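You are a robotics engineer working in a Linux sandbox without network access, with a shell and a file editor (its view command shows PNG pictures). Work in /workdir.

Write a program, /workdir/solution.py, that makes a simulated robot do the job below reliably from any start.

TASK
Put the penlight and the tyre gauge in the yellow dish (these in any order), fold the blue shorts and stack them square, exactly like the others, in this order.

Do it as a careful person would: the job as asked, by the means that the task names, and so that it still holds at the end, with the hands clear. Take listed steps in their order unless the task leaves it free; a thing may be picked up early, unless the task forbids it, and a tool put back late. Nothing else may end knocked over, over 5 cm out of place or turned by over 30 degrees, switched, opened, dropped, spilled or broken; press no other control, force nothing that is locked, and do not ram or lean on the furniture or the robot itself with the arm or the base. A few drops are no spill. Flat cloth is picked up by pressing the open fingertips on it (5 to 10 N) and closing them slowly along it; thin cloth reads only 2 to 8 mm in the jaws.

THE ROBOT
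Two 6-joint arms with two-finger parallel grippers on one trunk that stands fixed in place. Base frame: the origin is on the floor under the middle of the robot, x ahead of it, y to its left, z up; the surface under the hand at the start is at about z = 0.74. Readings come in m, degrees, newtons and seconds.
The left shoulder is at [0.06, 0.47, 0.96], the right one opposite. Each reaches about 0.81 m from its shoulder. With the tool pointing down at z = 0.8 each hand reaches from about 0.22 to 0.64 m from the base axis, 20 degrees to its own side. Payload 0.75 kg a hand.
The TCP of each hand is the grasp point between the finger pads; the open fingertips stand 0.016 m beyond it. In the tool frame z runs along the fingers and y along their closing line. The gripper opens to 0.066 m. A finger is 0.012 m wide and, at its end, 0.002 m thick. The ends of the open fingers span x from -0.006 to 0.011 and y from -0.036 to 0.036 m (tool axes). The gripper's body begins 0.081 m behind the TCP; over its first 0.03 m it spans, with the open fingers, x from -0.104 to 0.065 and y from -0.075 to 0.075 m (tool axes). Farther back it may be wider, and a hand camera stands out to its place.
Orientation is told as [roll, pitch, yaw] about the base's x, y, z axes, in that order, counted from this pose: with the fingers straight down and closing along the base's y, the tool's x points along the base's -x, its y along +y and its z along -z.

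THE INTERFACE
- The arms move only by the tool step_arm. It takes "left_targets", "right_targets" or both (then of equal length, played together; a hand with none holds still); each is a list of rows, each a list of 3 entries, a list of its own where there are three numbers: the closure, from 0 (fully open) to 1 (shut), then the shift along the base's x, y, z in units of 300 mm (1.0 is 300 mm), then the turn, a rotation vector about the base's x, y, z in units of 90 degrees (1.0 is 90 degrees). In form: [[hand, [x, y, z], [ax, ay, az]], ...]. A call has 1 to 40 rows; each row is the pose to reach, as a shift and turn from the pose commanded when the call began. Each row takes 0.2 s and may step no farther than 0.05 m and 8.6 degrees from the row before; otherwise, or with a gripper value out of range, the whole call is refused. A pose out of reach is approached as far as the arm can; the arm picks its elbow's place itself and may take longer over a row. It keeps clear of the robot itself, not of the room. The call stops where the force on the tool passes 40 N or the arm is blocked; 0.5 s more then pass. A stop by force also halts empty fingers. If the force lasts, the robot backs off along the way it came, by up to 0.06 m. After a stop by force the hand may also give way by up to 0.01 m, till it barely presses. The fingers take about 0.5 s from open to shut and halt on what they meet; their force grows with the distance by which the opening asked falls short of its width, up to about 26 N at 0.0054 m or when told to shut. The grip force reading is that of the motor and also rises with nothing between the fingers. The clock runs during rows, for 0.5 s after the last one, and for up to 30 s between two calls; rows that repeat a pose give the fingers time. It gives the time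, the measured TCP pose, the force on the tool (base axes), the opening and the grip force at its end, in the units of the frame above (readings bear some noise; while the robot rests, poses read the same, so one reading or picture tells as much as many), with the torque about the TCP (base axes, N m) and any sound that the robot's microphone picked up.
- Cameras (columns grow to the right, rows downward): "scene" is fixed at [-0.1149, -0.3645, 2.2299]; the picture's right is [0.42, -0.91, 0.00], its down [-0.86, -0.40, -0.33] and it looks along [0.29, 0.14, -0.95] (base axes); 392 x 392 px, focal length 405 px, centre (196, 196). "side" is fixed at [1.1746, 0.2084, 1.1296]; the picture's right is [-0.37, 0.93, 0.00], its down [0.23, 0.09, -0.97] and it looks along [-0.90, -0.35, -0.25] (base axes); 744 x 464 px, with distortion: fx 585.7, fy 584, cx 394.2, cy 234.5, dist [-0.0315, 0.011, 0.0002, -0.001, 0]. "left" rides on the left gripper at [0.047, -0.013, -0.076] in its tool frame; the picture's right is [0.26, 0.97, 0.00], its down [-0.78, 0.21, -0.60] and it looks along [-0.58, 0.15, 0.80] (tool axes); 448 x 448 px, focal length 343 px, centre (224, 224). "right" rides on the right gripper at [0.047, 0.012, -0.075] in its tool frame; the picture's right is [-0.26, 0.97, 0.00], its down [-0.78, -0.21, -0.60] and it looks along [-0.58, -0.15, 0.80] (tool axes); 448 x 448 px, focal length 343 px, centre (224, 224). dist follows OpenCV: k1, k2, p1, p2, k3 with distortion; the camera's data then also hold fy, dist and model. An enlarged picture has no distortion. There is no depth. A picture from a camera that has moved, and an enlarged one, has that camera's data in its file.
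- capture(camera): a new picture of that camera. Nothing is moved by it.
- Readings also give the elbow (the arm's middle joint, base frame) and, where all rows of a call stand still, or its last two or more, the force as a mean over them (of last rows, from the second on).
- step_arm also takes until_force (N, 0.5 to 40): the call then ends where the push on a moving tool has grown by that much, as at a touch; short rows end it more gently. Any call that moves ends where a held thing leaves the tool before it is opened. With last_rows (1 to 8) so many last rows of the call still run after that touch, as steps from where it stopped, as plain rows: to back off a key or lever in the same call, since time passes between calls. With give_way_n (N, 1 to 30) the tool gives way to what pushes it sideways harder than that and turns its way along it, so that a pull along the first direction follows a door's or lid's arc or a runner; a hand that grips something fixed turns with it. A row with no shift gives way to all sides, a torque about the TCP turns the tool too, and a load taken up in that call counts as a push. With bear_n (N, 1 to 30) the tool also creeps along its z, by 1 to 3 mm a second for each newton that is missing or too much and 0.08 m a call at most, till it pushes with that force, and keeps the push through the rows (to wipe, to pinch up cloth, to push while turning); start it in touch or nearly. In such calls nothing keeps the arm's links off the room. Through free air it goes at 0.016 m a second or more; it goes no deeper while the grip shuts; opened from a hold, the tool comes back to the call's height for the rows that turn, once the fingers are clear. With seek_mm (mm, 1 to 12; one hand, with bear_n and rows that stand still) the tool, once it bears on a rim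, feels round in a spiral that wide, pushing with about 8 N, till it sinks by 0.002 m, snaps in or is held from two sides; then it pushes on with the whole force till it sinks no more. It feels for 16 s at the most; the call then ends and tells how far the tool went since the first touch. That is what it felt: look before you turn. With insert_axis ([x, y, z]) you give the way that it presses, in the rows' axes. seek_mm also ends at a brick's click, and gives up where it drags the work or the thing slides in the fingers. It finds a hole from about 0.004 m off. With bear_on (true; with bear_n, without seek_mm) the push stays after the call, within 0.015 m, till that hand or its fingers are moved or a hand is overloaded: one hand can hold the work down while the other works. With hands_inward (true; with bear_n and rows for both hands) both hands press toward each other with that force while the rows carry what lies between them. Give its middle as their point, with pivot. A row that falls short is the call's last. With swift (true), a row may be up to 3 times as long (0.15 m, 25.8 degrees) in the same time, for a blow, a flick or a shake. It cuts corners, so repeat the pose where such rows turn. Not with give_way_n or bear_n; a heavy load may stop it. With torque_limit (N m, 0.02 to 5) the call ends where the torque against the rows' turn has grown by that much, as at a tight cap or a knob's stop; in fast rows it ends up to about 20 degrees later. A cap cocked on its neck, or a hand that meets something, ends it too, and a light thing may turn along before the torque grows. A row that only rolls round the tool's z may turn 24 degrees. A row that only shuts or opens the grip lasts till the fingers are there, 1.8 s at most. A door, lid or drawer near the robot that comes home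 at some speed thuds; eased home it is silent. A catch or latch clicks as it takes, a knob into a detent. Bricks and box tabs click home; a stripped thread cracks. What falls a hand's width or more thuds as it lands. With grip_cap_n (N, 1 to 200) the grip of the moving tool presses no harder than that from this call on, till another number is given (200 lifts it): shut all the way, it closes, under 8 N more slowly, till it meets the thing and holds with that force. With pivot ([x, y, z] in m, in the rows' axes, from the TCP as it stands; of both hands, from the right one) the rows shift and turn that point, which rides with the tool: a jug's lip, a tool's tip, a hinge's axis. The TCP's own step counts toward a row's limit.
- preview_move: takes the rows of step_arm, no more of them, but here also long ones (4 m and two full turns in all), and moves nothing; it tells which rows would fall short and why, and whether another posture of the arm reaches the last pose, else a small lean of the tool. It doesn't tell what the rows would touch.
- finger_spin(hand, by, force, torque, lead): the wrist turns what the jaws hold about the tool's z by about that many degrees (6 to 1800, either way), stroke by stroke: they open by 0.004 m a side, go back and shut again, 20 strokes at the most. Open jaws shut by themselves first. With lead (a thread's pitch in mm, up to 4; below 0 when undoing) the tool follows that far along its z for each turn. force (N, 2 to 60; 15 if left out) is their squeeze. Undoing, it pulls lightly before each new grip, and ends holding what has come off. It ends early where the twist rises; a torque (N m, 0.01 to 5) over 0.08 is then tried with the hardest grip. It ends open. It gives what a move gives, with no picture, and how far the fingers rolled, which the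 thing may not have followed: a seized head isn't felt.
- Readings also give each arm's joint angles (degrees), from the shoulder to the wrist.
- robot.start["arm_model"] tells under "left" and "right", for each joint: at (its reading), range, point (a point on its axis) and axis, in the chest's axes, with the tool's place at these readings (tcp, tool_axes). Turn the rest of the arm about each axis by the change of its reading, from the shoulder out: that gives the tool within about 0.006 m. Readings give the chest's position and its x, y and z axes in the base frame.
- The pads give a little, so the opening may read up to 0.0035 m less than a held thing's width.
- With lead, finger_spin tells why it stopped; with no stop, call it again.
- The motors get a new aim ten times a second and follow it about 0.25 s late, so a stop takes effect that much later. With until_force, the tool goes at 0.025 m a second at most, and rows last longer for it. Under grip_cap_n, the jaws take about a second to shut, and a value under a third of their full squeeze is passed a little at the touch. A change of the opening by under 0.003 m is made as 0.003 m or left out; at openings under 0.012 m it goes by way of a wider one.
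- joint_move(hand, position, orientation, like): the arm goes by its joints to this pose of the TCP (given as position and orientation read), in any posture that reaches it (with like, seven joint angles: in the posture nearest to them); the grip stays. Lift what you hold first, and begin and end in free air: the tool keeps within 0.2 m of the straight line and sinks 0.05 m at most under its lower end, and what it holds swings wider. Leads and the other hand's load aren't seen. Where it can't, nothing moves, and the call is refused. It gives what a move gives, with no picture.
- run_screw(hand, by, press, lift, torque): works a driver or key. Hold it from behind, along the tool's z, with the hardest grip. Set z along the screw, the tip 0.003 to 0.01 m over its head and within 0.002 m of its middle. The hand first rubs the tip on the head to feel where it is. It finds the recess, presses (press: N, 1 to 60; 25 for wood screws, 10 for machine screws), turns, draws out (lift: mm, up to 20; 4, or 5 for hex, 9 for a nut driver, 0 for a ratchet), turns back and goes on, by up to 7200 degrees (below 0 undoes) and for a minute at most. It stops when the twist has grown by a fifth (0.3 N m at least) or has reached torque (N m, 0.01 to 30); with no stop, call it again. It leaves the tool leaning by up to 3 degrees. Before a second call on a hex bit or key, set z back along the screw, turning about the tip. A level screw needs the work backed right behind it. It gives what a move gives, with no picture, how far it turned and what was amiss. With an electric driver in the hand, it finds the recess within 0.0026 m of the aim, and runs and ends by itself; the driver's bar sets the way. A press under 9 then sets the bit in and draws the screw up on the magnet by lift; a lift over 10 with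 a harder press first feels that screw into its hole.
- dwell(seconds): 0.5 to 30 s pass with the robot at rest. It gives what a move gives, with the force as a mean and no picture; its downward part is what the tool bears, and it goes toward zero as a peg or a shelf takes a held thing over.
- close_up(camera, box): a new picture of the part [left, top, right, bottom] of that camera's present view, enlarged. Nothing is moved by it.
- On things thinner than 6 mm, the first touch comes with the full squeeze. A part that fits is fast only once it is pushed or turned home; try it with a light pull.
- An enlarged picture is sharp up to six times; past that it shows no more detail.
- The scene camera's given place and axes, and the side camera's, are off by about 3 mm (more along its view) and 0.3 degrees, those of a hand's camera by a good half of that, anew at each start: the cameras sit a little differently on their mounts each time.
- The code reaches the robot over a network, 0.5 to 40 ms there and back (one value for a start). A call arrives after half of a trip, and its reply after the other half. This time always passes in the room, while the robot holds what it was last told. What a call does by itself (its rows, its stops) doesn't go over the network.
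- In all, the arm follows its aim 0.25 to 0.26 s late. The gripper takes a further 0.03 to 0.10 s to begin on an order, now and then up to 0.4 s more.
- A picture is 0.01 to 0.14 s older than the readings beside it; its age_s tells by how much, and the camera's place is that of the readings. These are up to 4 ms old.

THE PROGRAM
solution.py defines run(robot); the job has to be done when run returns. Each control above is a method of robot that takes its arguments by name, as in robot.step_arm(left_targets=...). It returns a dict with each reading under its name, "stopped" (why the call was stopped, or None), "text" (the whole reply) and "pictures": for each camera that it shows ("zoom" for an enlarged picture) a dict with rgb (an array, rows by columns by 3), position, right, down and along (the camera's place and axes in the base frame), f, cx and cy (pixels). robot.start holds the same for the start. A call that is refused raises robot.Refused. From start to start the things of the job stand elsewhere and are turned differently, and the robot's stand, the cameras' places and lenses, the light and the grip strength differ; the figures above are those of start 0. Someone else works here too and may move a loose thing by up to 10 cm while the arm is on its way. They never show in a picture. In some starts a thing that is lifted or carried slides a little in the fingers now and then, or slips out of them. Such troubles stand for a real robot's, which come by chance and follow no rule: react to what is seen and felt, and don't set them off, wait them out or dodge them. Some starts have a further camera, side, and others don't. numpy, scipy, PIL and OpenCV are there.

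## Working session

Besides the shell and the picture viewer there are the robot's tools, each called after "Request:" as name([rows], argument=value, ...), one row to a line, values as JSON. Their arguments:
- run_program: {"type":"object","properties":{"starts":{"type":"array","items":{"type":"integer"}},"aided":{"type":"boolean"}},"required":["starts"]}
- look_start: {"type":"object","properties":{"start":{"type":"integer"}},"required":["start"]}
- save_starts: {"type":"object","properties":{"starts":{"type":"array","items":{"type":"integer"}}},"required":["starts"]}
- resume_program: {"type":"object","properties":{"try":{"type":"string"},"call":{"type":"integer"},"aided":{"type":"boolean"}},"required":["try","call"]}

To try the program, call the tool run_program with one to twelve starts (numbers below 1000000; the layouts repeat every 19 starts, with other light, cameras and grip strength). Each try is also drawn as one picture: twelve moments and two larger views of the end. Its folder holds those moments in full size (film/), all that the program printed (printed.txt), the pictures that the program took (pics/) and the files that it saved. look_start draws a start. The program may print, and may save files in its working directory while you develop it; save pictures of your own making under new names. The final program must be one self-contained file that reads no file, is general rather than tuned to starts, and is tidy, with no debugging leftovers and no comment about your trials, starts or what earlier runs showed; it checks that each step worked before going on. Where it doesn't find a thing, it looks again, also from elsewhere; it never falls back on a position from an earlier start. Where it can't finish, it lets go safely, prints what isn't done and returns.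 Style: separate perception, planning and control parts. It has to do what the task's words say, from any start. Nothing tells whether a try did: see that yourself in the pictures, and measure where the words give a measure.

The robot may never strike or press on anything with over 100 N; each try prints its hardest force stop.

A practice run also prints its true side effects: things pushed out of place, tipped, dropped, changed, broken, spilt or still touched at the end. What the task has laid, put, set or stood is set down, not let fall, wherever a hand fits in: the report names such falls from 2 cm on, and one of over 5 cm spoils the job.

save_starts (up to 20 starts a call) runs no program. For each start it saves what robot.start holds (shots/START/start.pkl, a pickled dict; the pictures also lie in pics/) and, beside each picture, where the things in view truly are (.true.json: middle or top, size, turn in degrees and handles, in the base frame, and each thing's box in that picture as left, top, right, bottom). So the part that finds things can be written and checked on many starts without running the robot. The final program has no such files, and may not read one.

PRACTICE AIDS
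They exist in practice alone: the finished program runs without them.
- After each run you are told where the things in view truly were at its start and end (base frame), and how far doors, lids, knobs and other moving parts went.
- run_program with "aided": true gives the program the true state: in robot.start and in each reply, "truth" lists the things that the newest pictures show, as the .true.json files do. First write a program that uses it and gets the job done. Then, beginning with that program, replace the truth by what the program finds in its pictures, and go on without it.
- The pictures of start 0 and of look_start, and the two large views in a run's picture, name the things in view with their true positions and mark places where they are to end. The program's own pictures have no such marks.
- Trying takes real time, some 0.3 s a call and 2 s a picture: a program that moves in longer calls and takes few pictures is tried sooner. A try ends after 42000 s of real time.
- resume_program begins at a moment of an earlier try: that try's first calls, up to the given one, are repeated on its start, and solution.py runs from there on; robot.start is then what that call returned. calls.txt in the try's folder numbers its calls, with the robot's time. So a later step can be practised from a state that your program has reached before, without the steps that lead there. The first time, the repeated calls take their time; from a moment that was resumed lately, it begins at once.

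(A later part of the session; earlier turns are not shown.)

```bash
cd /workdir; wc -l src/*
```

```text
   321 src/a_geometry.py
   302 src/a_plans.py
   227 src/b_perception.py
   113 src/b_qcloth.py
   350 src/c_control.py
   249 src/d_things.py
   349 src/d_tshorts.py
   128 src/e_job.py
  2039 total
```

```bash
cd /workdir; cat src/d_tshorts.py
```

```text
# ----------------------------------------------------------------------------
# The job: the shorts
# ----------------------------------------------------------------------------

class Folder:
    """Shakes the shorts out, folds them twice and stacks them."""

    TWISTS = (15, 60, -40, 110, -15, -100, 150, 35, -70, -145, 85)
    CLEAR_EVIDENCE = 0.012

    def __init__(self, workplace):
        self.workplace = workplace
        self.arms, self.hands, self.cameras = workplace.arms, workplace.hands, workplace.cameras
        self.near, self.front = workplace.table.near, workplace.table.front
        self.twists = itertools.cycle(self.TWISTS)
        # Where a corner was last left, and what is known for or against its being an end of the waistband.
        self.last_corner, self.last_evidence = np.zeros(2), 0.0

    # Shaking out

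    def take_waistband(self):
        """From wherever the shorts lie to a taut hold on both ends of the waistband."""
        for attempt in range(6):
            centre = self.workplace.find_shorts()
            if touches(self.workplace.tray, centre, 0.0):
                self.take_corner_from_tray(by_hand=attempt % 2)
                trails = len(self.TWISTS)
            else:
                trails = 5 if self.take_corner_from_table(centre) else 2
            if self.hands.holds_cloth("left") and self.spread_waistband(trails):
                return
            self.put_down()
        raise Setback("the waistband is not found")

    def pinch_tip(self, hand, tip, z, inset, line, freedom):
        """Pinches a corner of the cloth, placed more exactly by the hand's own camera."""
        self.hands.hover({hand: Pinch(at(tip.point + inset * tip.inward, z), line, 0.045, freedom)}, height=0.05)
        seen = tip_near(self.cameras.hand_view(hand, tip.point, 0.07, z + 0.005), tip.point)
        if seen and self.hands.pinch({hand: at(seen.point + inset * tip.inward, z)}, level=False):
            return True
        self.hands.release([hand])
        return False

    def take_corner_from_tray(self, by_hand):
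        tray = self.workplace.look_at_tray()
        view = self.cameras.top_view(tray.frame.origin, 0.2, TABLE + 0.012, 0.0012)
        wall = tray.frame.world([(-0.1, tray.width / 2), (0, tray.width / 2)])
        if by_hand or not view.sample(view.framed, wall).all():
            view = self.workplace.view_by_hand(wall.mean(axis=0), 0.15, TABLE + 0.012)
        cloth = largest_patch(view.coloured("blue"))
        tips = cloth_tips(view, cloth, view.seen, 0.014)
        if tips:
            tip = max(tips, key=lambda tip: tray.frame.local(tip.point) @ (-0.35, 1))
            tip = tip._replace(inward=unit(tray.frame.world((0.02, 0.01)) - tip.point))
            self.pinch_tip("left", tip, TABLE + 0.007, 0.026, tray.frame.angle + 90, 10)

    def corner_evidence(self, tip):
        known = self.last_evidence if distance(tip.point, self.last_corner) < 0.06 else 0.0
        return known + waistband_evidence(self.cameras.top_view(tip.point, 0.09, TABLE + 0.008, 0.001), tip)

    def take_corner_from_table(self, centre):
        """Takes the likeliest end of the waistband, and tells whether it clearly is one.

        The right hand brings a corner that the left cannot reach.
        """
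        view, cloth = self.workplace.look_at_shorts(centre, 0.4, cell=0.0015)
        tips = [(tip, self.corner_evidence(tip)) for tip in cloth_tips(view, cloth, view.seen)
                if reaching_hand(tip.point) and tip.point[0] > self.front - 0.01]
        tip, evidence = max(tips, key=lambda entry: entry[1] + 0.02 * entry[0].sharpness, default=(None, -1.0))
        if evidence < 0:
            point = min(view.points[view.grown(cloth, -0.02)], key=lambda point: distance(point, (0.42, 0.1)))
            self.take_anywhere(reaching_hand(point) or "right", point, TABLE)
            self.put_down()
            return False
        hand = reaching_hand(tip.point)
        self.last_corner, self.last_evidence = tip.point, -1.0
        if self.pinch_tip(hand, tip, TABLE + 0.004, 0.017, heading(tip.inward) - 35, 40) and hand == "right":
            self.put_down(evidence)
        return evidence > self.CLEAR_EVIDENCE

    def take_anywhere(self, hand, point, ground):
        point = at(point, ground + 0.007)
        self.hands.hover({hand: Pinch(point, 0.0, 0.045, 90)}, height=0.08)
        if not self.hands.pinch({hand: point}, level=False):
            raise Setback("the shorts are not caught")

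    def trail_from_corner(self, twist):
        """Lets the shorts hang from the left hand and draws them sideways onto the table."""
        x = max(0.34, self.near + 0.05)
        start, end = -leftmost_reach(x, 0.63), leftmost_reach(x + 0.13, 0.685) + 0.08
        self.arms.carry(reaching("left", (x, start, TABLE + 0.63), 85, twist), hold=3)
        self.arms.carry(reaching("left", (x, start + 0.02, TABLE + 0.53), 60, twist),
                        reaching("left", (x + 0.01, end, TABLE + 0.285), 0, twist))

    def second_corner(self):
        """The waistband's other end, where it lies free beyond the trailing cloth, or None."""
        for lowered in (False, True):
            hand = self.arms.position("left")
            view = self.cameras.top_view(hand[:2] + (0.08, -0.08), 0.2, TABLE + 0.01, 0.0015)
            tips = cloth_tips(view, view.coloured("blue"), view.warmth() > 0.4 * self.workplace.warmth)
            tip, length = likeliest_waist_end(tips, hand, 0.27 if lowered else 0.285)
            if lowered or length < 0.335:
                return tip
            self.arms.shift({"left": -0.03 * UP})

    def raise_clear(self, hand):
        """Lifts the cloth straight up from where the hand holds it, and on till it hangs free."""
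        arms = self.arms
        start = arms.position(hand)
        arms.carry({hand: (at(start, max(start[2], TABLE + 0.36)), yaw_of(arms.aim[hand].axes))})
        self.hands.tighten([hand])
        arms.carry(reaching(hand, (0.5, (0.25 if hand == "left" else -0.1), TABLE + 0.65), 60))

    def spread_waistband(self, trails):
        """Trails the shorts from the left hand till the right has the waistband's other end, and tells whether it has."""
        arms, hands = self.arms, self.hands
        self.raise_clear("left")
        for twist in itertools.islice(self.twists, trails):
            if not hands.holds_cloth("left"):
                break
            self.trail_from_corner(twist)
            tip = self.second_corner()
            if tip and self.pinch_tip("right", tip, TABLE + 0.004, 0.017, heading(tip.inward) - 35, 40):
                if self.hang_by_waist():
                    return True
                arms.set_closure(["right"], closure_for(0.045))
            arms.park(["right"])
        return False

    def hang_by_waist(self):
        """Lifts both pinches, and tells whether they are a waistband's width apart."""
        self.arms.carry({hand: ((0.46, 0.14 * SIDE[hand], TABLE + 0.56), -20 * SIDE[hand]) for hand in HANDS})
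        span = self.hands.stretch(0.38)
        return 0.29 < span < 0.37 and all(map(self.hands.holds_cloth, HANDS))

    def lay_flat(self):
        """Draws the shorts out on the table, legs first and waist farthest; gives the frame between the waistband's ends."""
        frame, half = Frame(np.array([0.0, FOLDING_LINE]), 0.0), self.hands.span() / 2
        stations = outward_lay(max(self.near + 0.065, 0.245), room_ahead(frame, half, FAR_REACH + 0.005))
        self.lay(two_handed(frame, half, stations, {"left": -20, "right": 20}))
        ends = self.hands.holds()
        self.hands.release(HANDS)
        self.last_corner, self.last_evidence = ends["left"], self.CLEAR_EVIDENCE
        return frame_between(ends)

    def lay(self, places):
        """Takes what hangs from both hands to a first place, lets it settle and lays it through the others."""
        for _ in range(3):
            laid = self.arms.carry(places[0], hold=4) and self.arms.carry(*places[1:], step=0.035)
            if not all(map(self.hands.holds_cloth, HANDS)):
                raise Setback("the shorts slip out of the fingers")
            if laid:
                return
        raise Setback("the arms do not get through the laying")

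    # Folding lengthwise

    def take_hems(self, corners):
        """Pinches the inner corners of both legs together, first closing the gap between them."""
        hands, trusted = self.hands, 0.06
        for attempt in range(7):
            middle = corners.mean(axis=0)
            skew = np.clip(np.degrees(np.arctan2(corners[0, 0] - corners[1, 0], 0.06)), -30, 30)
            hands.hover({"right": Pinch(at(middle + (0.018, 0), TABLE + 0.004), 90 + skew, FULL_OPENING, 10)}, 90, height=0.06)
            view = self.cameras.hand_view("right", middle, 0.11, TABLE + 0.005)
            seen = inner_hem_corners(view, view.coloured("blue"), Frame(middle, 180.0))
            if seen is not None and distance(seen.mean(axis=0), middle) < trusted:
                corners = seen
            if distance(corners.mean(axis=0), middle) > 0.025:
                continue
            (x, y), gap, trusted = corners.mean(axis=0), corners[1, 1] - corners[0, 1], 0.022
            point = at((max(x + 0.018, self.near + 0.02), y), TABLE + 0.004)
            if gap > (0.022 if attempt < 2 or attempt % 2 else 0.045):
                corners = self.close_gap(corners, point)
            elif hands.pinch({"right": point}, 0.003, lift=0.04):
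                return
            else:
                hands.put_back({"right": point}, {"right": closure_for(0.05)})
        raise Setback("the legs' ends are not caught")

    def close_gap(self, corners, point):
        """Draws the legs' ends together, or one of them if the fingers do not span the gap; tells where they should be now."""
        arms, hands = self.arms, self.hands
        gap = corners[1, 1] - corners[0, 1]
        one_sided = gap > 0.05
        point = point - (0, one_sided * (gap - 0.042) / 2, 0)
        opening = max(FULL_OPENING + 0.008 - gap, 0.025)
        hands.press({"right": point}, level=True)
        arms.set_closure(["right"], closure_for(opening))
        arms.settle({"right": hands.tool_place("right", point) + 0.04 * UP}, 0.02)
        return corners + np.outer((1, one_sided - 1), (0, (FULL_OPENING - opening) / 2))

    def take_centre_line(self, waist):
        """Pinches the flat shorts between the legs' ends and in the waistband's middle."""
        view, cloth = self.workplace.look_at_shorts((self.front + 0.2, FOLDING_LINE), z=TABLE + 0.005)
        corners = inner_hem_corners(view, cloth, Frame(np.array([self.front + 0.05, FOLDING_LINE]), 180.0))
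        if corners is None:
            raise Setback("the shorts do not lie flat")
        ahead, edge = direction(waist.angle), edge_point(view, cloth, waist, (-0.08, 0), 0, 0.12)
        inset = max(0.03, 1.25 * (distance(edge, SHOULDER["left"]) - 0.7))
        point = at(edge - inset * ahead, TABLE + 0.004)
        self.take_hems(corners)
        self.hands.hover({"left": Pinch(point, waist.angle + 90, 0.045, 20)}, 90, height=0.06)
        if not self.hands.pinch({"left": point}, 0.0038, {"left": -0.01 * ahead}):
            raise Setback("the waistband's middle is not caught")

    def halve(self, waist):
        """Lifts the flat shorts by their centre line and lays them down doubled, across the table."""
        arms, hands = self.arms, self.hands
        self.take_centre_line(waist)
        yaws = {hand: wrapped(yaw_of(arms.aim[hand].axes) + 90) for hand in HANDS}
        lay = Frame(np.array([max(self.near + 0.035, 0.275), 0.0]), 0.0)
        arms.carry(*(two_handed(Frame(np.array([x, FOLDING_LINE - 0.02]), angle), half, [(0, height)], yaws)[0]
                     for x, angle, half, height in ((0.43, -70, 0.16, 0.27), (0.45, -35, 0.18, 0.33), (0.5, 0, 0.19, 0.37))))
        half = hands.stretch(0.45) / 2
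        self.last_evidence = 0.0
        self.lay(two_handed(lay, half, inward_lay(0.285, min(0.455, room_ahead(lay, half, 0.745))), yaws))
        hands.release(HANDS)

    # Folding across

    def take_cross_fold(self):
        """Pinches all layers of the halved shorts at both ends of the second fold."""
        view, cloth = self.workplace.look_at_shorts((self.front + 0.13, 0.0))
        strip, misfit = measure_strip(view, cloth)
        if misfit > 0.014:
            raise Setback("the shorts are not halved neatly")
        along, slant = cross_fold({along: strip_edge(view, cloth, strip, along, 1) for along in (0.36, 0.4, 0.44)})
        points = {}
        for hand, inset in (("left", 0.026), ("right", 0.043)):
            across = strip_edge(view, cloth, strip, along, -SIDE[hand]) + SIDE[hand] * inset
            points[hand] = at(strip.world((along + slant * (across - 0.135), across)), TABLE + 0.007)
        line = frame_between(points).angle
        self.hands.hover({hand: Pinch(points[hand], line, FULL_OPENING, 60) for hand in HANDS}, -90, height=0.05)
        deeper = {hand: -0.012 * SIDE[hand] * left_of(direction(line)) for hand in HANDS}
        if not self.hands.pinch(points, 0.004, deeper, lift=0.06, force=18.0, tug=True):
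            raise Setback("the cross fold is not caught")

    def held_line(self):
        """The frame between the hands, half their distance, and their yaws in that frame."""
        frame = frame_between(self.hands.holds())
        return frame, self.hands.span() / 2, {hand: yaw_of(self.arms.aim[hand].axes) - frame.angle for hand in HANDS}

    def fold_across(self):
        """Lifts the halved shorts by the cross fold and lays them down doubled, without letting go."""
        self.take_cross_fold()
        held, half, yaws = self.held_line()
        self.arms.carry(*(two_handed(Frame(held.origin + (ahead, 0), angle), half, [(0, height)], yaws)[0]
                          for ahead, angle, height in ((0, 90, 0.2), (0.015, 75, 0.31), (0.045, 45, 0.33), (0.09, 0, 0.34))))
        half = self.hands.stretch(0.26) / 2
        lay = Frame(np.array([self.front + 0.04, 0.02]), 0.0)
        self.lay(two_handed(lay, half, doubled_lay(min(0.435, room_ahead(lay, half, 0.745))), yaws))

    def set_aside(self, stacking):
        """Slides the folded shorts to the left, where the left hand keeps its hold, and checks them."""
        _, half, yaws = self.held_line()
        aside = waiting_place(self.workplace.table, stacking, half)
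        self.arms.carry(*two_handed(aside, half, [(0, self.arms.aim["right"].position[2] - TABLE), (0, 0.03)], yaws), step=0.03)
        hold = self.hands.fingertips("right")
        self.hands.release(["right"])
        return self.check_pack(aside, hold)

    def check_pack(self, aside, hold):
        """The rectangle round the folded shorts, and where the right hand can take them again."""
        view, cloth = self.workplace.look_at_shorts(aside.world((0.1, 0)), 0.26, TABLE + 0.015, 0.0015)
        arm = (view.warmth() < 0.4 * self.workplace.warmth) & ~view.coloured("blue") & self.workplace.on_table(view)
        pack, misfit = measure_pack(view, cloth, view.grown(view.grown(arm, -0.004), 0.006), aside.angle)
        if misfit > 0.012 or not (0.25 < pack.length < 0.305 and 0.275 < pack.width < 0.335):
            raise Setback("the shorts are not folded neatly")
        edge = edge_point(view, cloth, pack.frame, pack.frame.local(hold) + (0.03, 0), 180)
        return pack, edge + 0.016 * direction(pack.frame.angle)

    # Stacking

    def lay_on_pile(self, pack, hold):
        """Lifts the folded shorts by their fold and lays them on the pile; tells where they were let go."""
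        arms, hands, pile = self.arms, self.hands, self.workplace.pile
        ahead, point = direction(pack.frame.angle), at(hold, TABLE + 0.008)
        left = hands.fingertips("left")
        hands.hover({"right": Pinch(point, pack.frame.angle, 0.056, 35)}, height=0.05)
        if not hands.pinch({"right": point}, 0.0042, {"right": 0.005 * ahead}):
            raise Setback("the folded shorts are not caught")
        lay = frame_between({hand: pile.world(STACK.frame.world(pack.frame.local(place)))
                             for hand, place in (("left", left), ("right", hold + 0.01 * ahead))})
        held, half, yaws = self.held_line()
        arms.carry(*two_handed(held, half, [(0.02, 0.1), (0.05, 0.25), (0.05, 0.34)], yaws))
        arms.carry(*two_handed(lay, half, [(0.15, 0.37)], yaws))
        half = hands.stretch(0.26) / 2
        room = room_ahead(lay, half, 0.745)
        places = two_handed(lay, half, [(min(ahead, room), height) for ahead, height in PILE_LAY], yaws, PILE_TOP + 0.006)
        self.lay(places)
        arms.settle({hand: place[0] for hand, place in places[-1].items()}, 0.005)
        holds = hands.holds()
        hands.release(HANDS)
        return holds

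    def lies_square(self):
        """Whether the pile has grown no longer or wider than the shorts may be off its edges."""
        self.arms.park()
        stack = measure_stack(self.cameras.top_view(self.workplace.pile.world(PILE_MIDDLE), 0.27, PILE_TOP + 0.006, 0.0015))
        return stack.length < STACK.width + 0.014 and stack.width < STACK.length + 0.024

    def take_back(self, holds):
        """Takes the stacked shorts again by the places where they were let go."""
        line = frame_between(holds).angle
        points = {hand: at(hold[:2] - 0.008 * direction(line), PILE_TOP + 0.008) for hand, hold in holds.items()}
        self.hands.hover({hand: Pinch(points[hand], line, 0.056, 35) for hand in HANDS}, height=0.05)
        if not self.hands.pinch(points, 0.0042, {hand: 0.005 * direction(line) for hand in HANDS}):
            raise Setback("the stacked shorts are not caught")

    # Starting over

    def gather(self):
        """Leaves the cloth in one hand at most, and tells which."""
        arms, hands = self.arms, self.hands
        holding = [hand for hand in HANDS if hands.holds_cloth(hand)]
        for hand in HANDS:
            if hand not in holding[:1] and not arms.is_parked(hand):
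                hands.release([hand])
        arms.park()
        return holding[0] if holding else None

    def take_off_pile(self):
        """Moves the shorts from the pile's top, or from near it, to the left, and keeps hold of them."""
        if self.gather() == "right":
            self.put_down()
        if not self.hands.holds_cloth("left"):
            try:
                self.take_anywhere("left", self.workplace.find_shorts(), TABLE)
            except Setback:
                self.take_anywhere("left", self.workplace.pile.world((0.09, -0.07)), PILE_TOP)
        self.raise_clear("left")
        self.arms.carry(*(reaching("left", (self.front + 0.13, y, TABLE + height), lean)
                          for y, height, lean in ((0.22, 0.6, 60), (0.3, 0.05, 0))))

    def put_down(self, evidence=-1.0):
        """Trails what is held across the middle of the table, lets go of it there and notes what corner it was."""
        hand = self.gather()
        if hand:
            x = max(0.37, self.near + 0.11)
            reach = leftmost_reach(x, 0.65)
            start, end = (-reach, 0.33) if hand == "left" else (-0.1, reach + 0.03)
            self.raise_clear(hand)
            self.arms.carry(reaching(hand, (x, start, TABLE + 0.62), 80), hold=3)
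            self.arms.carry(reaching(hand, (x, start + 0.04, TABLE + 0.46), 50), reaching(hand, (x, end, TABLE + 0.05), 0))
            self.last_corner, self.last_evidence = self.hands.fingertips(hand), evidence
            self.hands.release([hand])
```

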